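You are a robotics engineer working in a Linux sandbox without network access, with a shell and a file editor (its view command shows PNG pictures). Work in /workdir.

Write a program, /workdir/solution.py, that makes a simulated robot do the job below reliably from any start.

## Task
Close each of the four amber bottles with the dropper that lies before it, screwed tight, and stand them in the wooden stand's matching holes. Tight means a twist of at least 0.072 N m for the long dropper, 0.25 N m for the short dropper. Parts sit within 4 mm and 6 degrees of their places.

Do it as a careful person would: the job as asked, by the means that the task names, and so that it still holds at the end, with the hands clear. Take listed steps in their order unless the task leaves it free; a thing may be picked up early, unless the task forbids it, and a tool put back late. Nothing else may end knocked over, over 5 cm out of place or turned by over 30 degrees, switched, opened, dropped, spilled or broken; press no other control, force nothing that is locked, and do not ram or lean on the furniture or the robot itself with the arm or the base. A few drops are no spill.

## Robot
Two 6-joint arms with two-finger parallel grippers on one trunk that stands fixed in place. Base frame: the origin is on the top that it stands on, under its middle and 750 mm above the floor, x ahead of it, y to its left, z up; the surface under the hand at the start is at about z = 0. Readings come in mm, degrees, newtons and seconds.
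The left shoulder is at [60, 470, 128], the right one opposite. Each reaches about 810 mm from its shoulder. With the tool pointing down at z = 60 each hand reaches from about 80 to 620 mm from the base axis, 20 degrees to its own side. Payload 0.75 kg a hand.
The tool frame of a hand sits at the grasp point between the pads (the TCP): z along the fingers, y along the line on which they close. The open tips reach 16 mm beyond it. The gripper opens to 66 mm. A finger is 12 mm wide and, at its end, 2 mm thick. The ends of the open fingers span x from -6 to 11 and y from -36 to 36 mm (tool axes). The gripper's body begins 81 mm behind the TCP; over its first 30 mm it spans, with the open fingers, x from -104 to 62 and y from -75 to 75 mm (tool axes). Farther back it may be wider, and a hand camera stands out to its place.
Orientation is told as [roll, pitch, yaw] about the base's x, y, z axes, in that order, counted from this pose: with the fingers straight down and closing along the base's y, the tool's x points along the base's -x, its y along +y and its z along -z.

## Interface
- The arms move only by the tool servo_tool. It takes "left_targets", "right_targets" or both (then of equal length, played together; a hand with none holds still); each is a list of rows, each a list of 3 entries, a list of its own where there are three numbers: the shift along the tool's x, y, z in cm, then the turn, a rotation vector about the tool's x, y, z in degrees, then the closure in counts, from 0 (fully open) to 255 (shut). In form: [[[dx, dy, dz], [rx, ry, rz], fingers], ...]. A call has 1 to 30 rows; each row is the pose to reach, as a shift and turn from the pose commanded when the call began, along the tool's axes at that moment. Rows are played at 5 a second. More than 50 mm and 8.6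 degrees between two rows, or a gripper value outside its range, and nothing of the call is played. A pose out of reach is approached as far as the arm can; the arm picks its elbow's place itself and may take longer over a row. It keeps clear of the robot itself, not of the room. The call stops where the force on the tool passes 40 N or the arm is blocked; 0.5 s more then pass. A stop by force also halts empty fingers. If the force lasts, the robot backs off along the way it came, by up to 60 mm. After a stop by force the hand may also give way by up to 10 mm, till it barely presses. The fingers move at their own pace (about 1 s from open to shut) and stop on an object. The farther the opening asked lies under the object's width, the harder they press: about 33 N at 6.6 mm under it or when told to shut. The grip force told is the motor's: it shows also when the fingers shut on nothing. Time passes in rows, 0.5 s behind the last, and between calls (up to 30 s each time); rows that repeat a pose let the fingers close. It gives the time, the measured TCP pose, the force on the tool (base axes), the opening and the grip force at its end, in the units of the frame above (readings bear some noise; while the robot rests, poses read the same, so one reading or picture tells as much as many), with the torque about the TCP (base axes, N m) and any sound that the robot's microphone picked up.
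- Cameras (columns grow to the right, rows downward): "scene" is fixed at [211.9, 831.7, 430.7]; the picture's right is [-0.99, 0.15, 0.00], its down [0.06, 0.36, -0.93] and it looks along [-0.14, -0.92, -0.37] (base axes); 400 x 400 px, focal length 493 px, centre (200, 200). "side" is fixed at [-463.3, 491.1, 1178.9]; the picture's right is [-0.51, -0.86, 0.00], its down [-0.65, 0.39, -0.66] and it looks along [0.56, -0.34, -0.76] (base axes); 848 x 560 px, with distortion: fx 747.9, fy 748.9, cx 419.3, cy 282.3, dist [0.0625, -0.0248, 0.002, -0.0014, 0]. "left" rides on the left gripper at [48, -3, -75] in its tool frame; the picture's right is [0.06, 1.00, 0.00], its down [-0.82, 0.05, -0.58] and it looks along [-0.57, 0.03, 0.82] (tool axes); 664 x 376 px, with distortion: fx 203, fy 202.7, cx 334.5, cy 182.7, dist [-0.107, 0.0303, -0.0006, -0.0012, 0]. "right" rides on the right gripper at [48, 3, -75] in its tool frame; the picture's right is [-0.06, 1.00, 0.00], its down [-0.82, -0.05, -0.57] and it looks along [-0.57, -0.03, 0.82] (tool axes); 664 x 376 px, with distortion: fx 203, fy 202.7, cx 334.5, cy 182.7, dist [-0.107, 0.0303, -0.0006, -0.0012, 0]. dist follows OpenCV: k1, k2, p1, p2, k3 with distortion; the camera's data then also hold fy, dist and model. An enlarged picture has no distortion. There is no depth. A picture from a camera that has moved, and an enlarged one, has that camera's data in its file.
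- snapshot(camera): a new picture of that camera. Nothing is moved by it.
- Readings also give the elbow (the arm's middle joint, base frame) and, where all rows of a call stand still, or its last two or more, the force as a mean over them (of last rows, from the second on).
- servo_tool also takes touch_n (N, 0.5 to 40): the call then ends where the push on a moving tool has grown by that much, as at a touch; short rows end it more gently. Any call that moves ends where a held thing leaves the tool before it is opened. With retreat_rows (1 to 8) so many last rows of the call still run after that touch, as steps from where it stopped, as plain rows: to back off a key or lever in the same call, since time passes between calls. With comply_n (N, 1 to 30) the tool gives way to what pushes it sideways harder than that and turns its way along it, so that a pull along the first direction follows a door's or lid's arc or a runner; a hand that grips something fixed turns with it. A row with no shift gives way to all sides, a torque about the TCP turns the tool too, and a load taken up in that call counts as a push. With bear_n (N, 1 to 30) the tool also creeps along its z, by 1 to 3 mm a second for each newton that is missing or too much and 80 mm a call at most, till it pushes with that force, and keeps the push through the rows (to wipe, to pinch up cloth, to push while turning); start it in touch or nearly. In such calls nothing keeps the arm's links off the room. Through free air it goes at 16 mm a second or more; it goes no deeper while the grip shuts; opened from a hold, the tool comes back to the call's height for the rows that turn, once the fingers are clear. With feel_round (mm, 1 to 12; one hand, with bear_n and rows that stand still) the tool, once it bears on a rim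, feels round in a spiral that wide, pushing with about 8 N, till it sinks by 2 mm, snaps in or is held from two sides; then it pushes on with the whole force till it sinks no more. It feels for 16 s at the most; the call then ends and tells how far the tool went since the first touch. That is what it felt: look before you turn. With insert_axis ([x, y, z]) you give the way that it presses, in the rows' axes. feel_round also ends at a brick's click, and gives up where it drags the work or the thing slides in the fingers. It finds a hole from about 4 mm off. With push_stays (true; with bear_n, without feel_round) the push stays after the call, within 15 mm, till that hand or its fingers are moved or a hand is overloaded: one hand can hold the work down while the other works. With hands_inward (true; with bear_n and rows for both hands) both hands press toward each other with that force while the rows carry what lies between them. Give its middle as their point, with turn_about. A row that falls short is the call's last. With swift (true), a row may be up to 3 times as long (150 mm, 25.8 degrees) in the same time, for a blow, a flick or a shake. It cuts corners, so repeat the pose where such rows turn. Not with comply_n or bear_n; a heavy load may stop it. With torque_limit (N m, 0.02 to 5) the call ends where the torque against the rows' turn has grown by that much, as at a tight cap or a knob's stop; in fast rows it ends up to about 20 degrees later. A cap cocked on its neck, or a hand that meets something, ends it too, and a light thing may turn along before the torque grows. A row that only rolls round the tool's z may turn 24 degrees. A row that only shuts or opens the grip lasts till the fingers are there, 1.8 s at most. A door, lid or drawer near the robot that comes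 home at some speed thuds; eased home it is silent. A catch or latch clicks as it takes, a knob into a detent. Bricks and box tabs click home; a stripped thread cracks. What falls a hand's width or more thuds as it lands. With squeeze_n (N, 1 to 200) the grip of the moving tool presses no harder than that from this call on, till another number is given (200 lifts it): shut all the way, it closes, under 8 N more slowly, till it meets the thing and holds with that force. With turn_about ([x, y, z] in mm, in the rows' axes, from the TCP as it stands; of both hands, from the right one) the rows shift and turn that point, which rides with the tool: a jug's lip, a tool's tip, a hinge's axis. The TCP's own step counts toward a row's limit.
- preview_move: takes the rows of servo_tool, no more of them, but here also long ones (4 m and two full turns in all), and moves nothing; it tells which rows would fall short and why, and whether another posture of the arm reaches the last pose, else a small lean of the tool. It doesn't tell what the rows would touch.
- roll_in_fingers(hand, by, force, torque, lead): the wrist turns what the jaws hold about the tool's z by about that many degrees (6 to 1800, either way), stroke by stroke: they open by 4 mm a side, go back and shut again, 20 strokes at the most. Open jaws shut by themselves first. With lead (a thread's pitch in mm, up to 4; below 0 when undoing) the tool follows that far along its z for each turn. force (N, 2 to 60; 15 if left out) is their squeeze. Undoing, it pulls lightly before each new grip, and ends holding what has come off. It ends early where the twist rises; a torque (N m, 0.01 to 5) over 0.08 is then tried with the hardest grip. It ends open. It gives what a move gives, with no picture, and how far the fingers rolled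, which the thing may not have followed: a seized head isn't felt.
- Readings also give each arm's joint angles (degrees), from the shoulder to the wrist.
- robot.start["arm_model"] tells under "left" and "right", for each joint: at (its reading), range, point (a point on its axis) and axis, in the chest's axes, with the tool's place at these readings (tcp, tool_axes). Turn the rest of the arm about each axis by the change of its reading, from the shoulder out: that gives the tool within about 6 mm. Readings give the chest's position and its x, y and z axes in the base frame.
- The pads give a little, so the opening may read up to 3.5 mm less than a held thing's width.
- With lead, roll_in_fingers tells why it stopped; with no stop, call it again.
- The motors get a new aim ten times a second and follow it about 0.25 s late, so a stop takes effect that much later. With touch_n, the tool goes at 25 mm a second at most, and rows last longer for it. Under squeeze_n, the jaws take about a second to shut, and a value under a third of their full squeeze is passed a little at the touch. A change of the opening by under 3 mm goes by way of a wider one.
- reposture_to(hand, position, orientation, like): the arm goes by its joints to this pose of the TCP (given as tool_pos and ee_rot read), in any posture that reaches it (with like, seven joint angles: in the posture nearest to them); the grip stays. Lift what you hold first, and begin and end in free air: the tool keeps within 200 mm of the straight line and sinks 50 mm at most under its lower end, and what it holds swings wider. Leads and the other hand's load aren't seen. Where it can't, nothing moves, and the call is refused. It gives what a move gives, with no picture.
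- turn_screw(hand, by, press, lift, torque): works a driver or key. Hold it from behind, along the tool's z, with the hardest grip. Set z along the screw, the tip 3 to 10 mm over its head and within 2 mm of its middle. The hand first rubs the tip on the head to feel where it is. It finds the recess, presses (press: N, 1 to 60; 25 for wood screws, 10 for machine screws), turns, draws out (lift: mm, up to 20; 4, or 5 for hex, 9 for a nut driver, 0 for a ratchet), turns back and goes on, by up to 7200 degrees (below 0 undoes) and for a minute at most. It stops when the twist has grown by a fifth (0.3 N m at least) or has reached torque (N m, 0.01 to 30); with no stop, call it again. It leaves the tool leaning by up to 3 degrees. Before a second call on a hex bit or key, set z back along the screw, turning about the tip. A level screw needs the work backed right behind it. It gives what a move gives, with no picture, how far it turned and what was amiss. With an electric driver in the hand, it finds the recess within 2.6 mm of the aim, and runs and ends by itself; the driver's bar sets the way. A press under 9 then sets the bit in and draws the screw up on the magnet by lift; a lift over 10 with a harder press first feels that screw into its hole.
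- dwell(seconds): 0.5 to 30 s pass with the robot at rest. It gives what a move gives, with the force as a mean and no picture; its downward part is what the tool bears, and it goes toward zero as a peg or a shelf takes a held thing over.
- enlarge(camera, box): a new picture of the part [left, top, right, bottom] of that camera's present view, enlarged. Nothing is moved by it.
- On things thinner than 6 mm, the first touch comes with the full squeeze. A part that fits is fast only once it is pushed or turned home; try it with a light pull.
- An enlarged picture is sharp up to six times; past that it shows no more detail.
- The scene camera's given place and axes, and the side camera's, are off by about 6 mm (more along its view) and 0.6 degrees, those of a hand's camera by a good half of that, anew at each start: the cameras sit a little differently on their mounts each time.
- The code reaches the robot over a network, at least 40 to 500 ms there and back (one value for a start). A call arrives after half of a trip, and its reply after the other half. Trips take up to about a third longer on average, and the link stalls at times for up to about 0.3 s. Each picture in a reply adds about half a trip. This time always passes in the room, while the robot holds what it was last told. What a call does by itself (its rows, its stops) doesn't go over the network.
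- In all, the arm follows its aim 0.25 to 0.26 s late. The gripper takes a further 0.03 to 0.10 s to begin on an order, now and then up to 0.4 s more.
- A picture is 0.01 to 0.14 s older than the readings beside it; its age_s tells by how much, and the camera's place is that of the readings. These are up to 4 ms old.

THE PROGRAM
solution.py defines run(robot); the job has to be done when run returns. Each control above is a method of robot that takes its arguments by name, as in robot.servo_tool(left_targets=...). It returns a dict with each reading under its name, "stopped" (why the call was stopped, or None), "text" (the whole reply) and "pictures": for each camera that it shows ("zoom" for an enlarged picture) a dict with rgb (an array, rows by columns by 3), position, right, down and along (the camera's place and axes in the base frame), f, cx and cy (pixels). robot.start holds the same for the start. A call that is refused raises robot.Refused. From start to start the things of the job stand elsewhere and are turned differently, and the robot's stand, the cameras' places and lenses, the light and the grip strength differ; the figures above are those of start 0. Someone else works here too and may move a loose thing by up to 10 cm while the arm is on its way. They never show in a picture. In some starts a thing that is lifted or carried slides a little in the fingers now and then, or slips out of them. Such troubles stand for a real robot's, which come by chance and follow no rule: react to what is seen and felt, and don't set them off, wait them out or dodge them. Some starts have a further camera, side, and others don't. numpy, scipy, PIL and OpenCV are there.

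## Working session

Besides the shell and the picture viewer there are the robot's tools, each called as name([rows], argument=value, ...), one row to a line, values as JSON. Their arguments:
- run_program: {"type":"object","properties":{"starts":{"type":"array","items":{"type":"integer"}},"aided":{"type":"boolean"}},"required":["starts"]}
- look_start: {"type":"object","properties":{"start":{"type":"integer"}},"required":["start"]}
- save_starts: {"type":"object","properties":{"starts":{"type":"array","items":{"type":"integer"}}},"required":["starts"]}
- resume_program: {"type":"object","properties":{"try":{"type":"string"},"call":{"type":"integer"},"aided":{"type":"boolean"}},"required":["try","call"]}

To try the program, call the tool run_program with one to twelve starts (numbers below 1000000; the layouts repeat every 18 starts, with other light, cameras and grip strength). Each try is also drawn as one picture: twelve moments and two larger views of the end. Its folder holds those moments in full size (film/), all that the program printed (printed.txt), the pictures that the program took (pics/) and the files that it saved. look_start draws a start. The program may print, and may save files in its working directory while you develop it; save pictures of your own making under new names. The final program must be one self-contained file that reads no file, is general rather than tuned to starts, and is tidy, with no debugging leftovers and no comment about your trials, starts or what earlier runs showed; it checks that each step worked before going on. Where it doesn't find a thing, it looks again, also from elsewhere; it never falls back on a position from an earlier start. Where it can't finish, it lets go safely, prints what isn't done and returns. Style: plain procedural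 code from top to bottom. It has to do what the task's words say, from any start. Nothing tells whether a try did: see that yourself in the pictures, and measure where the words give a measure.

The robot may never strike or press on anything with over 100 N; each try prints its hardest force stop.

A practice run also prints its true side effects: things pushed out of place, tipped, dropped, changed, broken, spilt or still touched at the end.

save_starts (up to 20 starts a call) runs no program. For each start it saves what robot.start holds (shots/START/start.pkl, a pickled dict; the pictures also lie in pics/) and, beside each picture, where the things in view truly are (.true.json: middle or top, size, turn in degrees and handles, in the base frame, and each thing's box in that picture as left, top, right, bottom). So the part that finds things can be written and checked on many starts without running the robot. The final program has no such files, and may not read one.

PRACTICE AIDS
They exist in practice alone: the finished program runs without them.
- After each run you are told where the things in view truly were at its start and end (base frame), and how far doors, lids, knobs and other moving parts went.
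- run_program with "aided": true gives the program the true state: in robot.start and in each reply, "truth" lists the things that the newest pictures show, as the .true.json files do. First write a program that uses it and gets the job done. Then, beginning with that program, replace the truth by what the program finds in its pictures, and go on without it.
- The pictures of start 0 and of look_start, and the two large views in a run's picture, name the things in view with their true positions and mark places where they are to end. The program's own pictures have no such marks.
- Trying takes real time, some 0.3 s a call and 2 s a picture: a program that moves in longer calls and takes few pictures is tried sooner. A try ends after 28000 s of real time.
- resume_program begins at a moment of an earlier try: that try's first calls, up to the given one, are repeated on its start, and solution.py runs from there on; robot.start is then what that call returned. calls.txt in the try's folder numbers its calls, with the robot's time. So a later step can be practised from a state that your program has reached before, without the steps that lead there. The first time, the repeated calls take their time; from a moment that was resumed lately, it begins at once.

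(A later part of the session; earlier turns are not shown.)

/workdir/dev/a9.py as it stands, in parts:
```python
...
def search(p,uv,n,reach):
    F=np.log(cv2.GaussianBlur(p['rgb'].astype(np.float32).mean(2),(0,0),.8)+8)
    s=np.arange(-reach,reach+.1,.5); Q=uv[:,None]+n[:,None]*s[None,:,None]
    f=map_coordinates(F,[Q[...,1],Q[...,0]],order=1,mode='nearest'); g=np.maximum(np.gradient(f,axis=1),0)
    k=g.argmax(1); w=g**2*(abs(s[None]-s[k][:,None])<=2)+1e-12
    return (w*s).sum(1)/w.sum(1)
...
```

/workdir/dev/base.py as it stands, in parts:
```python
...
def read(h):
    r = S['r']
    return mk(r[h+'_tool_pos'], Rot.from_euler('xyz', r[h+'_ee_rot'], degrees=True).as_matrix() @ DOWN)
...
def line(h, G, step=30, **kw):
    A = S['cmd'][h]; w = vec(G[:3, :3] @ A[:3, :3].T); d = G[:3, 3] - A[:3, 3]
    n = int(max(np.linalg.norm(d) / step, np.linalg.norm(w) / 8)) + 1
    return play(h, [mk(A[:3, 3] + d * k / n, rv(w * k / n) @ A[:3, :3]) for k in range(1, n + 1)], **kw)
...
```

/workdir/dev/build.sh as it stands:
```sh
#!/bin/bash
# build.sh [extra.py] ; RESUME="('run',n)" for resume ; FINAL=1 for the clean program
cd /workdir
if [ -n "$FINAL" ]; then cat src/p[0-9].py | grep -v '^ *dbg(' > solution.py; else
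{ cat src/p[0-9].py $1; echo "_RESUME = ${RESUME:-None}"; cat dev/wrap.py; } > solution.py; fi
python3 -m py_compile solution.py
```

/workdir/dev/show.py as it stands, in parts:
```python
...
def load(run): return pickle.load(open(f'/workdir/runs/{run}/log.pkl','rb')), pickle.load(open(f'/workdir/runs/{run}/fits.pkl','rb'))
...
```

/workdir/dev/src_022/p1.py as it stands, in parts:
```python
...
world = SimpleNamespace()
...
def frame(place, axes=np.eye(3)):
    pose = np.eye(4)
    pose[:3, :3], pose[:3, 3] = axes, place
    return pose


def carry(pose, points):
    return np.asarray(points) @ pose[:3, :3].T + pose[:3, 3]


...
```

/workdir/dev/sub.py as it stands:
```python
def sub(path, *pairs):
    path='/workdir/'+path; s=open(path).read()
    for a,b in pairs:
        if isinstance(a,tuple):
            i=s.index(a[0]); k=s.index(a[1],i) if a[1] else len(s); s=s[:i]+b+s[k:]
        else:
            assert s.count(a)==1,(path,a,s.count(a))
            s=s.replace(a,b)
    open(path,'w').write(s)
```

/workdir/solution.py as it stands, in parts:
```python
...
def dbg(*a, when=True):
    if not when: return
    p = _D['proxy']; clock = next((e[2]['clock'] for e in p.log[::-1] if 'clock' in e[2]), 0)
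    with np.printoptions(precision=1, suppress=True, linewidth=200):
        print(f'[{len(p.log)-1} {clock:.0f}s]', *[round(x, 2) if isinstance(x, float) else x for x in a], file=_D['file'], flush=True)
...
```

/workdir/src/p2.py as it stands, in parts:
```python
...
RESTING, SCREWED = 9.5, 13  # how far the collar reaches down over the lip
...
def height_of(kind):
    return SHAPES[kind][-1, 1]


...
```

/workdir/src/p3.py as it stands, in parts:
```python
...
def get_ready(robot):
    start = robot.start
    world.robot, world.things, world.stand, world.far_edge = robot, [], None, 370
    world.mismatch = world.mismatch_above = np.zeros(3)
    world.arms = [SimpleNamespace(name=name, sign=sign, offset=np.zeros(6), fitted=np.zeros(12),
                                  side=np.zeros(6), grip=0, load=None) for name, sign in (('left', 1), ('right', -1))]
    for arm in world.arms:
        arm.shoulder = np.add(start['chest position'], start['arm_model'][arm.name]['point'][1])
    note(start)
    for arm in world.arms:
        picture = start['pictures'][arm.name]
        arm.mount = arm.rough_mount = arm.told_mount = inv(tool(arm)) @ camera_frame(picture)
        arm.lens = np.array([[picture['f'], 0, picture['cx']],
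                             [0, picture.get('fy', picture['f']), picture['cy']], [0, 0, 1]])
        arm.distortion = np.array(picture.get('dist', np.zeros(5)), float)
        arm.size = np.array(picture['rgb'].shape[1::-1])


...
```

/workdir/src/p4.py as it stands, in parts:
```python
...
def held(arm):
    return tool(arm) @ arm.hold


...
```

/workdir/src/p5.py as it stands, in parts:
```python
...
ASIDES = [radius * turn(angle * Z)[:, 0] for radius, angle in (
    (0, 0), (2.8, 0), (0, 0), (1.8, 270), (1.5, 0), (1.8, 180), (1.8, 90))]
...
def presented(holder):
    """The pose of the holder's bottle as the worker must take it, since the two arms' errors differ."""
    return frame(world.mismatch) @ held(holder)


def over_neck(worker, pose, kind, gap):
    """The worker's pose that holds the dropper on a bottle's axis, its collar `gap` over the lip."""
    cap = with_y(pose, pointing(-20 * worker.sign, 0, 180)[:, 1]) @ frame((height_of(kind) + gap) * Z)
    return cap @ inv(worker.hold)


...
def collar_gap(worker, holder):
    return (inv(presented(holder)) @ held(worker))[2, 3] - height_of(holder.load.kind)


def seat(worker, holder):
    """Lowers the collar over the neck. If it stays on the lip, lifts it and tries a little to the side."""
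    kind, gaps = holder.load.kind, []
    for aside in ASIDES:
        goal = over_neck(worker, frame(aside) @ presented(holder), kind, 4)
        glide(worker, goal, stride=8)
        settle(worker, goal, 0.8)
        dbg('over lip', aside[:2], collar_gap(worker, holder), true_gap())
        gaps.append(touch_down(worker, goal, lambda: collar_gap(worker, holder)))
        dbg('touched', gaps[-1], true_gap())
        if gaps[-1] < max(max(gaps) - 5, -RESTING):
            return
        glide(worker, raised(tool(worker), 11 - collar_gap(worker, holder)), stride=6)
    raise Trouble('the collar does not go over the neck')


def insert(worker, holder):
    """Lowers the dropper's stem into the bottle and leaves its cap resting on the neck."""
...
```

```bash
cd /workdir; cp dev/sol_026.py solution.py; cat > dev/grid.py <<'EOF'
import glob,re,ast,numpy as np,cv2,sys
T=[]
for f in sorted(glob.glob(f'/workdir/runs/{sys.argv[1]}_*/dbg.txt')):
    im=np.full((390,390,3),255,'uint8'); P=lambda p:(int(195+p[0]*35),int(195-p[1]*35))
    for k in range(-5,6):
        c=(120,)*3 if k==0 else (225,)*3
        cv2.line(im,P((k,-6)),P((k,6)),c); cv2.line(im,P((-6,k)),P((6,k)),c)
    ok=0;n=0
    for l in open(f):
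        m=re.search(r'GRID (\w+) (\[.*?\]) (\[\[.*\]\]) <gap (\S+) xy \[(.*?)\].*<gap (\S+) xy \[(.*?)\] tilt (\S+)',l)
        if not m: continue
        a=ast.literal_eval(m[2]); tr=np.array(ast.literal_eval(m[3])); good=float(m[6])<-6
        n+=1; ok+=good
        c=(0,160,0) if good else (0,0,230)
        cv2.circle(im,P(a),2,(0,0,0),-1); cv2.line(im,P(a),P(tr[0]),(200,200,200))
        cv2.circle(im,P(tr[0]),5,c,-1); cv2.line(im,P(tr[0]),P(tr[1]),c,1)
        if not good: cv2.line(im,P(tr[1]),P(tr[-1]),(230,120,0),1)
        if n==1: cv2.circle(im,P(tr[0]),9,c,1)
        if len(sys.argv)>2 and sys.argv[2] in f: print(a,tr.tolist(),m[4],m[5],'|',m[6],m[7],m[8])
    cv2.putText(im,f'{f[-11:-8]} {m and m[1]} {ok}/{n}',(3,14),0,.5,(0,0,0)); T.append(im)
while len(T)%4: T.append(T[0]*0)
cv2.imwrite('/workdir/pics/m1.png',np.vstack([np.hstack(T[i:i+4]) for i in range(0,len(T),4)]))
EOF
python3 dev/grid.py 027 504 | cut -c1-190; grep -h "line up\|TROUBLE" runs/027_start500/dbg.txt | cut -c1-170
```

```text
[0, 0] [[0.61, 0.47, 5.51], [0.07, 0.96, -0.8], [0.3, 0.27, -1.99]] 5.4 0. 0. | -1.6 0. 1. 0/2
[1.4, 1.4] [[1.09, 1.65, 4.62], [2.64, 1.45, -0.33], [2.07, 1.08, -1.42]] 6.4 0. 1. | -0.6 2. 1. 0/2
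[2.8, 1.4] [[2.97, 1.92, 3.75], [2.62, 1.26, 0.55], [3.18, 2.17, -1.61]] 4.4 2. 1. | -0.6 3. 2. 0/2
[-1.4, 1.4] [[-1.56, 0.88, 3.6], [-0.82, 2.05, -0.95], [0.1, 1.96, -5.99], [0.09, 1.66, -10.56], [0.24, 1.69, -10.7]] 4.4 -2.  0. | -9.6 0. 1. 2/2
[1.4, 2.8] [[1.19, 2.01, 2.47], [1.28, 3.27, -1.86], [0.37, 2.17, -7.56], [0.03, 1.59, -11.09], [0.07, 1.74, -11.39]] 3.4 1. 1. | -9.6 0. 1. 2/2
[0, 0] [[-0.53, -0.57, 4.03], [-0.53, -0.66, -0.82], [-0.67, 0.62, -2.4]] 5.4 -1. -2. | -1.6 -1.  0. 1/1
[2.8, 0] [[1.73, 1.01, 3.51], [0.58, 1.95, -0.99], [0.1, 1.46, -6.65], [0.33, 1.21, -11.93], [0.56, 1.46, -11.85]] 5.4 2. 0. | -9.6 0. 0. 1/2
[1.4, -2.8] [[-0.0, -1.34, 1.94], [-0.05, -1.4, 1.19], [-0.02, -1.46, -3.18], [-0.05, -1.39, -3.09]] 4.4  0. -2. | -0.6 -1. -2. 1/2
[-1.4, 2.8] [[0.56, 2.12, 5.24], [1.83, 1.42, 0.8], [1.45, 0.08, -3.19], [1.75, 0.12, -3.21]] 8.4 0. 1. | -0.6  1. -1. 2/2
[-1.4, 0] [[-2.21, -0.05, 3.53], [-1.95, -0.04, -1.63], [-2.01, -0.14, -3.46]] 5.4 -2. -1. | -0.6 -1. -1. 2/2
[2.8, 2.8] [[2.78, 2.49, 3.44], [2.99, 2.19, -2.94], [2.54, 2.41, -3.71]] 6.4 3. 2. | -0.6 2. 1. 2/2
[0, -1.4] [[-0.13, -1.24, 4.0], [-0.52, -1.03, -0.65], [-0.29, -0.92, -3.99], [0.0, -1.34, -4.0]] 7.4  0. -2. | -0.6  0. -2. 2/2
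[0, 0] [[0.02, -0.36, 2.85], [0.37, -0.47, -1.91], [0.28, -1.22, -4.13]] 6.4 -1. -1. | -0.6  0. -2. 2/2
[0, 0] [[0.48, 0.04, 3.47], [1.33, -0.35, -2.4], [0.52, 0.84, -8.57], [0.51, 0.94, -13.92], [0.48, 0.76, -14.03]] 7.4  0. -1. | -9.6 0. 0. 1/1
[-1.4, -1.4] [[-0.71, -1.19, 2.28], [-1.64, -0.84, -1.58], [-1.34, -1.04, -4.02]] 6.4 -1. -2. | 0.4 -2. -1. 1/1
[2.8, -1.4] [[1.4, -0.86, 3.65], [1.05, -1.45, -3.34], [1.44, -1.56, -5.2]] 7.4  0. -2. | -0.6  1. -2. 1/1
[-1.4, -2.8] [[-0.41, -1.54, 1.73], [-0.53, -1.5, -1.7], [-0.42, -1.8, -4.14]] 7.4 -2. -2. | 1.4 -1. -2. 1/1
[2.8, -2.8] [[-0.92, -1.63, 4.7], [0.32, -1.85, 1.47], [-0.02, -1.95, -4.2], [0.29, -2.11, -4.05]] 10.4 -1. -2. | 1.4 -1. -2. 1/1
[0.7, -0.7] [[-0.17, -1.65, 4.76], [0.38, -2.08, -1.92], [0.48, -1.43, -4.25]] 9.4 -1. -2. | 0.4  0. -2. 2/1
[0.7, 0.7] [[0.52, 1.24, 3.04], [-0.1, 0.62, -2.47], [0.63, 0.22, -9.23], [0.97, 0.57, -12.07], [0.77, 0.72, -15.56], [0.49, 0.64, -15.78]] 8.4 -1.  0. | -9.6 0. 0. 1/1
[0, 2.8] [[1.62, 2.13, 3.34], [0.96, 2.22, -1.87], [0.2, 2.83, -6.63], [0.06, 2.66, -6.74]] 9.4 0. 2. | -0.6 0. 2. 1/1
[0, 1.4] [[-0.06, 1.44, 4.8], [0.89, 0.78, -0.55], [-0.15, 1.85, -8.49], [0.02, 1.64, -13.56], [0.34, 0.98, -16.44], [0.41, 0.36, -16.55]] 11.4 -1.  0. | -9.6 0. 0. 1/1
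[1.4, 0] [[2.69, 0.71, 1.85], [1.33, 0.54, -1.7], [0.64, -0.16, -7.69], [0.53, 0.39, -12.61], [0.61, 1.01, -16.93], [0.5, 0.57, -17.13]] 8.4 3. 1. | -9.6 0. 0. 1/1
[1.4, -1.4] [[-0.48, -0.97, 5.07], [0.13, -0.25, 1.2], [0.52, -1.33, -4.87], [1.75, -1.4, -7.87], [1.7, -1.57, -7.69]] 12.4 -1. -2. | -0.6  2. -1. 1/1
[0, -2.8] [[-0.05, -1.81, 4.27], [-0.24, -1.73, -0.42], [-0.51, -1.91, -3.99], [-0.53, -2.11, -3.93]] 11.4  0. -2. | 3.4 -1. -2. 1/1
[117 185s] line up [ 8.6 -3.9  0.1] [ 9.  -3.7  0.1] [-0.2  3.5 -5.8] 51.63 <gap 49.9 xy [ 8. -1.] tilt 2/3 yaw 288>
[120 186s] line up [-0.1  1.2  0. ] [-0.3  1.1  0. ] [ 0.2  2.8 -5.8] 50.62 <gap 47.9 xy [-1.  3.] tilt 1/3 yaw 288>
[121 188s] TROUBLE the stem has met the lip
[132 204s] line up [-0.2  1.8  0. ] [-0.2  1.9  0. ] [-0.3  1.7 -5.8] 51.95 <gap 49.9 xy [0. 2.] tilt 1/3 yaw 288>
[135 206s] line up [ 0.4 -0.1 -0. ] [ 0.4 -0.1 -0. ] [-0.8  2.7 -5.8] 27.32 <gap 24.9 xy [0. 2.] tilt 0/3 yaw 288>
```

View /workdir/pics/m1.png

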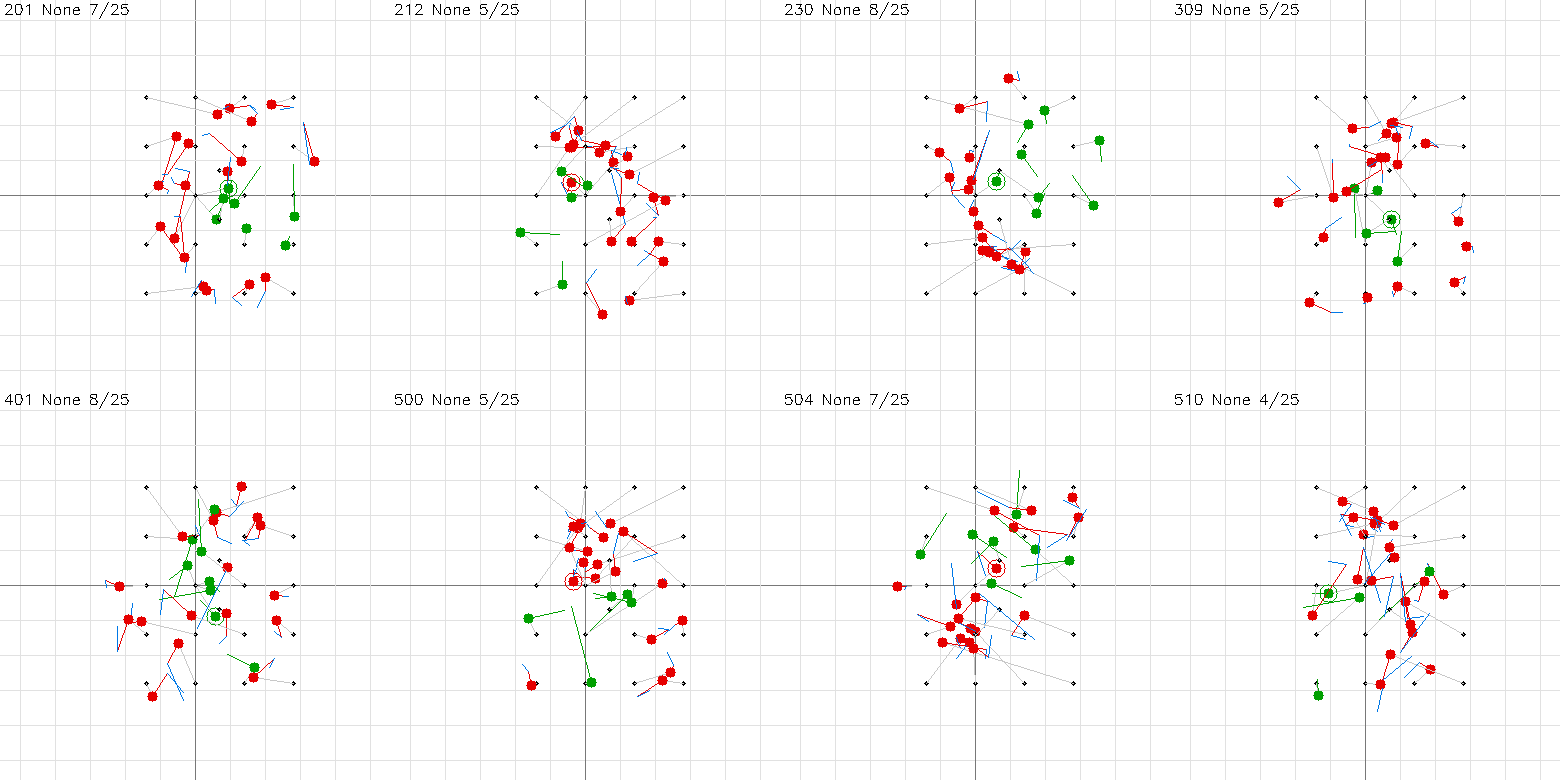

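```bash
cd /workdir; cat dev/replay.py; nproc; sed -n 76,120p dev/wrap.py; ls runs/0{17,19,21}_*/log.pkl | wc -l; ls runs/0{19,21}_*/solution.py | wc -l
```

```text
# replay.py RUN [upto] : runs the built solution.py on a recorded log, offline
import sys,pickle
src=open('/workdir/solution.py').read(); G={'__name__':'sol'}; exec(compile(src,'solution.py','exec'),G)
n=len(pickle.load(open(f'/workdir/runs/{sys.argv[1]}/log.pkl','rb')))-1
G['_RESUME']=(sys.argv[1],int(sys.argv[2]) if len(sys.argv)>2 else n)
try: G['run'](None)
except SystemExit as e: print(e)
pickle.dump(G['_D'].get('fits',[]),open(f'/workdir/runs/{sys.argv[1]}/fits.pkl','wb'))
2
def _watch(r):
    old = _D.setdefault('at', {})
    for t in r.get('truth') or []:
        if 'dropper' in t['name'] or 'stand' in t['name']:
            key = (t['name'], t['size'][2]); near = old.setdefault(key, [])
            if t['centre'][2] < t['size'][2] / 2 + 2 and (t['centre'][2] < 16 or 'bottle' in t['name']) and all(norm(np.subtract(t['centre'], c)) > 8 for c in near):
                near.append(t['centre']); dbg('  T', t['name'], t['centre'], t['yaw'], t.get('tilt'), when=len(_D['proxy'].log) > 46)
_run0 = run
def run(robot):
    old, upto = None, 0
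    if _RESUME: old, upto = _pk.load(open(f'/workdir/runs/{_RESUME[0]}/log.pkl', 'rb')), _RESUME[1]
    _D['proxy'] = p = _Proxy(robot, old, upto); _D['file'] = open('dbg.txt', 'w') if robot else None
    try: _run0(p)
    except Exception: dbg(_tb.format_exc()); print(_tb.format_exc()[-600:])
    finally:
        if robot: _pk.dump(p.log, open('log.pkl', 'wb')); _pk.dump(_D.get('fits', []), open('fits.pkl', 'wb')); dbg('real', _tm.time() - _D['t0'])
30
24
```

```bash
cd /workdir; cat > dev/seated.py <<'EOF'
# seated.py RUN : replays a run with its own program; prints the read offset of the collar once it is seated
import sys,pickle,numpy as np,cv2
cv2.setNumThreads(1)
r=sys.argv[1]
G={'__name__':'sol'}; exec(compile(open(f'/workdir/runs/{r}/solution.py').read(),'solution.py','exec'),G)
G['_RESUME']=(r,len(pickle.load(open(f'/workdir/runs/{r}/log.pkl','rb')))-1)
seat=G['seat']; G['dbg']=lambda *a,**k:None; out=[]
def hook(w,h):
    seat(w,h)
    off=G['held'](w)[:3,3]-G['carry'](G['presented'](h),G['height_of'](h.load.kind)*G['Z'])
    out.append((w.name,h.load.kind,round(off[0],1),round(off[1],1)))
G['seat']=hook
try: G['run'](None)
except SystemExit as e: pass
print('SEATED',r,[(a,b,float(c),float(d)) for a,b,c,d in out])
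EOF
time (ls runs | grep '^021' | OMP_NUM_THREADS=1 OPENBLAS_NUM_THREADS=1 timeout 560 xargs -P2 -n1 python3 -W ignore dev/seated.py 2>&1 | grep SEATED | tee dev/seated021.txt)
```

```text
SEATED 021_start230 [('left', 'large', 2.7, 0.6), ('left', 'slim', 2.2, 1.1), ('left', 'squat', 2.5, 0.9), ('right', 'squat', -0.7, -0.3)]
SEATED 021_start212 [('left', 'large', 3.2, -0.3), ('left', 'slim', 2.3, 0.2), ('left', 'squat', 2.0, 0.6), ('right', 'squat', -1.7, -1.6)]
SEATED 021_start303 [('left', 'large', 0.7, 0.2), ('left', 'slim', 0.7, 0.5), ('left', 'squat', 0.7, 0.9), ('right', 'squat', 0.1, -1.0)]
SEATED 021_start309 [('left', 'large', 0.4, -0.8), ('left', 'slim', 0.5, -0.8), ('left', 'squat', 0.4, -0.8), ('right', 'squat', -0.0, 1.8)]
SEATED 021_start321 [('left', 'large', 0.3, 1.5), ('left', 'slim', 0.8, 0.8), ('left', 'squat', 0.8, 0.2), ('right', 'squat', 0.1, -1.6)]
SEATED 021_start322 [('left', 'large', 1.6, 0.4), ('left', 'slim', 0.9, 0.3), ('right', 'squat', 0.0, -1.1), ('right', 'squat', -0.5, -1.4)]
SEATED 021_start324 [('left', 'large', -1.2, -0.8), ('left', 'slim', -0.8, -0.8), ('left', 'squat', -0.5, -0.5), ('right', 'squat', 0.4, 0.1)]
SEATED 021_start323 [('left', 'large', 2.0, 0.5), ('left', 'slim', 2.0, 0.4), ('right', 'squat', -0.1, 1.5), ('right', 'squat', -0.0, 1.7)]
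SEATED 021_start325 [('left', 'large', 1.5, -0.2), ('left', 'slim', 1.4, 0.2), ('left', 'squat', 1.4, 0.2), ('right', 'squat', 0.3, 0.7)]
SEATED 021_start327 [('left', 'large', 0.7, -1.6), ('left', 'slim', 0.4, -2.1), ('left', 'squat', 1.0, -1.3), ('right', 'squat', -0.6, 0.6)]
SEATED 021_start332 [('left', 'large', 1.1, 0.7), ('left', 'slim', 0.9, 1.4), ('right', 'squat', 0.5, -1.0), ('right', 'squat', 0.8, -0.4)]
real	2m4.522s
user	3m43.469s
sys	0m1.187s
```

```bash
cd /workdir; ls runs | grep '^019' | OMP_NUM_THREADS=1 OPENBLAS_NUM_THREADS=1 timeout 500 xargs -P2 -n1 python3 -W ignore dev/seated.py 2>&1 | grep SEATED > dev/seated019.txt; cat > dev/pattern.py <<'EOF'
import glob,re,ast,numpy as np
from scipy.optimize import minimize
D=[]
for f in sorted(glob.glob('/workdir/runs/027_*/dbg.txt')):
    R=[]
    for l in open(f):
        m=re.search(r'GRID (\w+) (\[.*?\]) (\[\[.*\]\]) <gap (\S+) xy \[(.*?)\].*<gap (\S+) xy',l)
        if m: R.append((ast.literal_eval(m[2]),ast.literal_eval(m[3])[-1][:2],float(m[6])<-6))
    b=np.median([e for a,e,g in R if g],axis=0)
    D+=[(*(np.array(a)-b),g) for a,e,g in R]
D=np.array(D); d=np.hypot(D[:,0],D[:,1])
for lo,hi in ((0,.7),(.7,1.2),(1.2,1.7),(1.7,2.3),(2.3,3),(3,9)):
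    s=(d>=lo)&(d<hi); print(lo,hi,s.sum(),D[s,2].mean().round(2))
def P(v,x): return x[0]*np.exp(-(((v[...,0]-x[3])/x[1])**2+((v[...,1]-x[4])/x[2])**2)/2)
x=minimize(lambda x:-np.sum(np.log(np.clip(np.where(D[:,2],P(D,x),1-P(D,x)),1e-4,1))),[.8,1.3,1.3,0,0],bounds=[(0,.95),(.3,5),(.3,5),(-2,2),(-2,2)]).x; print(x.round(2))
B={'left':[],'right':[]}; W=[]
for f in ('019','021'):
    for l in open(f'/workdir/dev/seated{f}.txt'):
        S=ast.literal_eval(l[l.index('['):]); first={}
        for w,k,a,b in S:
            if w in first: W.append(np.array([a,b])-first[w])
            else: B[w].append([a,b])
            first[w]=np.array([a,b])
for w in B: print(w,len(B[w]),np.mean(B[w],0).round(2),np.std(B[w],0).round(2),np.min(B[w],0),np.max(B[w],0))
W=np.array(W); print('repeat',len(W),W.mean(0).round(2),W.std(0).round(2))
rs=np.random.RandomState(0); A=np.array(B['left']+B['right']); prior=A[rs.randint(len(A),size=4000)]+rs.randn(4000,2)*.5
rep=W[rs.randint(len(W),size=4000)]+rs.randn(4000,2)*.2
def pol(L,c=(0,0)): return np.array([[c[0]+r*np.cos(np.radians(a)),c[1]+r*np.sin(np.radians(a))] for r,a in L])
pats={'now':pol(((0,0),(2.8,0),(0,0),(1.8,270),(1.5,0),(1.8,180),(1.8,90))),
 'now+.5':pol(((0,0),(2.8,0),(0,0),(1.8,270),(1.5,0),(1.8,180),(1.8,90)),(.5,0)),
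 'hex1.6':pol([(0,0)]+[(1.6,a) for a in (0,240,120,300,60,180)],(.6,0)),
 'hex1.9':pol([(0,0)]+[(1.9,a) for a in (0,240,120,300,60,180)],(.6,0)),
 'pent':pol([(0,0),(1.7,0),(1.7,144),(1.7,288),(0,0),(1.7,72),(1.7,216)],(.6,0)),
 'sun.8':pol([(.8*i**.5,137.5*i) for i in range(7)],(.6,0)),
 'hex1.6c0':pol([(0,0)]+[(1.6,a) for a in (0,240,120,300,60,180)]),}
for n,p in pats.items():
    for nm,pr,c in (('first',prior,0),('later',rep,p[0])):
        q=np.cumprod(1-P((p-c)[None]-pr[:,None],x),axis=1)
        print(n,nm,'pecks',(1+q[:,:-1].sum(1)).mean().round(2),'round fails',q[:,-1].mean().round(3),'5 rounds',(q[:,-1]**5).mean().round(4),end=' | ')
    print()
EOF
python3 dev/pattern.py
```

```text
0 0.7 7 1.0
0.7 1.2 31 0.52
1.2 1.7 21 0.33
1.7 2.3 39 0.38
2.3 3 37 0.08
3 9 65 0.02
[ 0.79  1.52  1.23 -0.34  0.1 ]
left 21 [ 0.82 -0.19] [1.09 0.81] [-1.2 -1.6] [3.2 1.5]
right 21 [-0.03  0.03] [0.68 1.01] [-1.7 -1.6] [1.4 1.8]
repeat 42 [-0.03  0.13] [0.43 0.43]
now first pecks 2.63 round fails 0.061 5 rounds 0.0006 | now later pecks 1.92 round fails 0.019 5 rounds 0.0 | 
now+.5 first pecks 2.84 round fails 0.078 5 rounds 0.0018 | now+.5 later pecks 1.92 round fails 0.019 5 rounds 0.0 | 
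hex1.6 first pecks 2.67 round fails 0.064 5 rounds 0.0011 | hex1.6 later pecks 1.89 round fails 0.017 5 rounds 0.0 | 
hex1.9 first pecks 2.78 round fails 0.073 5 rounds 0.0006 | hex1.9 later pecks 2.04 round fails 0.034 5 rounds 0.0 | 
pent first pecks 2.71 round fails 0.064 5 rounds 0.0011 | pent later pecks 1.81 round fails 0.012 5 rounds 0.0 | 
sun.8 first pecks 2.47 round fails 0.066 5 rounds 0.0018 | sun.8 later pecks 1.57 round fails 0.01 5 rounds 0.0 | 
hex1.6c0 first pecks 2.47 round fails 0.055 5 rounds 0.0008 | hex1.6c0 later pecks 1.89 round fails 0.017 5 rounds 0.0 | 
```

```bash
cd /workdir; python3 - <<'EOF'
import sys
sys.path.insert(0,'dev')
from sub import sub
sub('src/p5.py', ('''    """Lowers the collar over the neck. If it stays on the lip, lifts it and tries a little to the side."""
    kind, gaps = holder.load.kind, []
    for aside in ASIDES:
        goal = over_neck(worker, frame(aside) @ presented(holder), kind, 4)
''','''    """Lowers the collar over the neck. If it stays on the lip, lifts it and tries a little to the side.

    A hand errs alike each time, so it begins as far off the measured axis as its last collar went on.
    """
    kind, gaps = holder.load.kind, []
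    bias, worker.bias = worker.bias, np.zeros(3)
    for aside in ASIDES:
        goal = over_neck(worker, frame(bias + aside) @ presented(holder), kind, 4)
'''),
('''        if gaps[-1] < max(max(gaps) - 5, -RESTING):
            return
''','''        if gaps[-1] < max(max(gaps) - 5, -RESTING):
            worker.bias = held(worker)[:3, 3] - carry(presented(holder), (height_of(kind) + gaps[-1]) * Z)
            dbg('bias', worker.name, worker.bias)
            return
'''))
sub('src/p3.py', ('''    world.arms = [SimpleNamespace(name=name, sign=sign, offset=np.zeros(6), fitted=np.zeros(12),
                                  side=np.zeros(6), grip=0, load=None) for name, sign in (('left', 1), ('right', -1))]
''','''    world.arms = [SimpleNamespace(name=name, sign=sign, offset=np.zeros(6), fitted=np.zeros(12), bias=np.zeros(3),
                                  side=np.zeros(6), grip=0, load=None) for name, sign in (('left', 1), ('right', -1))]
'''))
EOF
grep -n "def touch_down" -A16 src/p1.py | tail -5
```

```text
223-    glide(arm, raised(tool(arm), max(10 - levels[-3] + levels[-1], 0)), stride=4)
224-    return levels[-1]
225-
226-
227-def roll(arm, angle, pace=23, press=0, **options):
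```

```bash
cd /workdir; python3 - <<'EOF'
import sys
sys.path.insert(0,'dev')
from sub import sub
sub('src/p5.py', ('''            worker.bias = held(worker)[:3, 3] - carry(presented(holder), (height_of(kind) + gaps[-1]) * Z)
''','''            on_axis = carry(presented(holder), (height_of(kind) + collar_gap(worker, holder)) * Z)
            worker.bias = held(worker)[:3, 3] - on_axis
'''))
EOF
dev/build.sh && timeout 500 python3 -W ignore dev/mock.py 17 3 | tail; FINAL=1 dev/build.sh; cp solution.py dev/sol_028.py; diff dev/sol_026.py solution.py; awk 'length>120{print FILENAME": "FNR}' solution.py
```

```text
17 0 348 4 []
17 1 497 4 []
3 0 361 4 []
3 1 451 4 ['reach left glide/draw_back', 'reach left swing/travel', 'reach right glide/draw_back', 'reach right swing/travel']
721c721
<     world.arms = [SimpleNamespace(name=name, sign=sign, offset=np.zeros(6), fitted=np.zeros(12),
---
>     world.arms = [SimpleNamespace(name=name, sign=sign, offset=np.zeros(6), fitted=np.zeros(12), bias=np.zeros(3),
1337c1337,1340
<     """Lowers the collar over the neck. If it stays on the lip, lifts it and tries a little to the side."""
---
>     """Lowers the collar over the neck. If it stays on the lip, lifts it and tries a little to the side.
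> 
>     A hand errs alike each time, so it begins as far off the measured axis as its last collar went on.
>     """
1338a1342
>     bias, worker.bias = worker.bias, np.zeros(3)
1340c1344
<         goal = over_neck(worker, frame(aside) @ presented(holder), kind, 4)
---
>         goal = over_neck(worker, frame(bias + aside) @ presented(holder), kind, 4)
1344a1349,1350
>             on_axis = carry(presented(holder), (height_of(kind) + collar_gap(worker, holder)) * Z)
>             worker.bias = held(worker)[:3, 3] - on_axis
```

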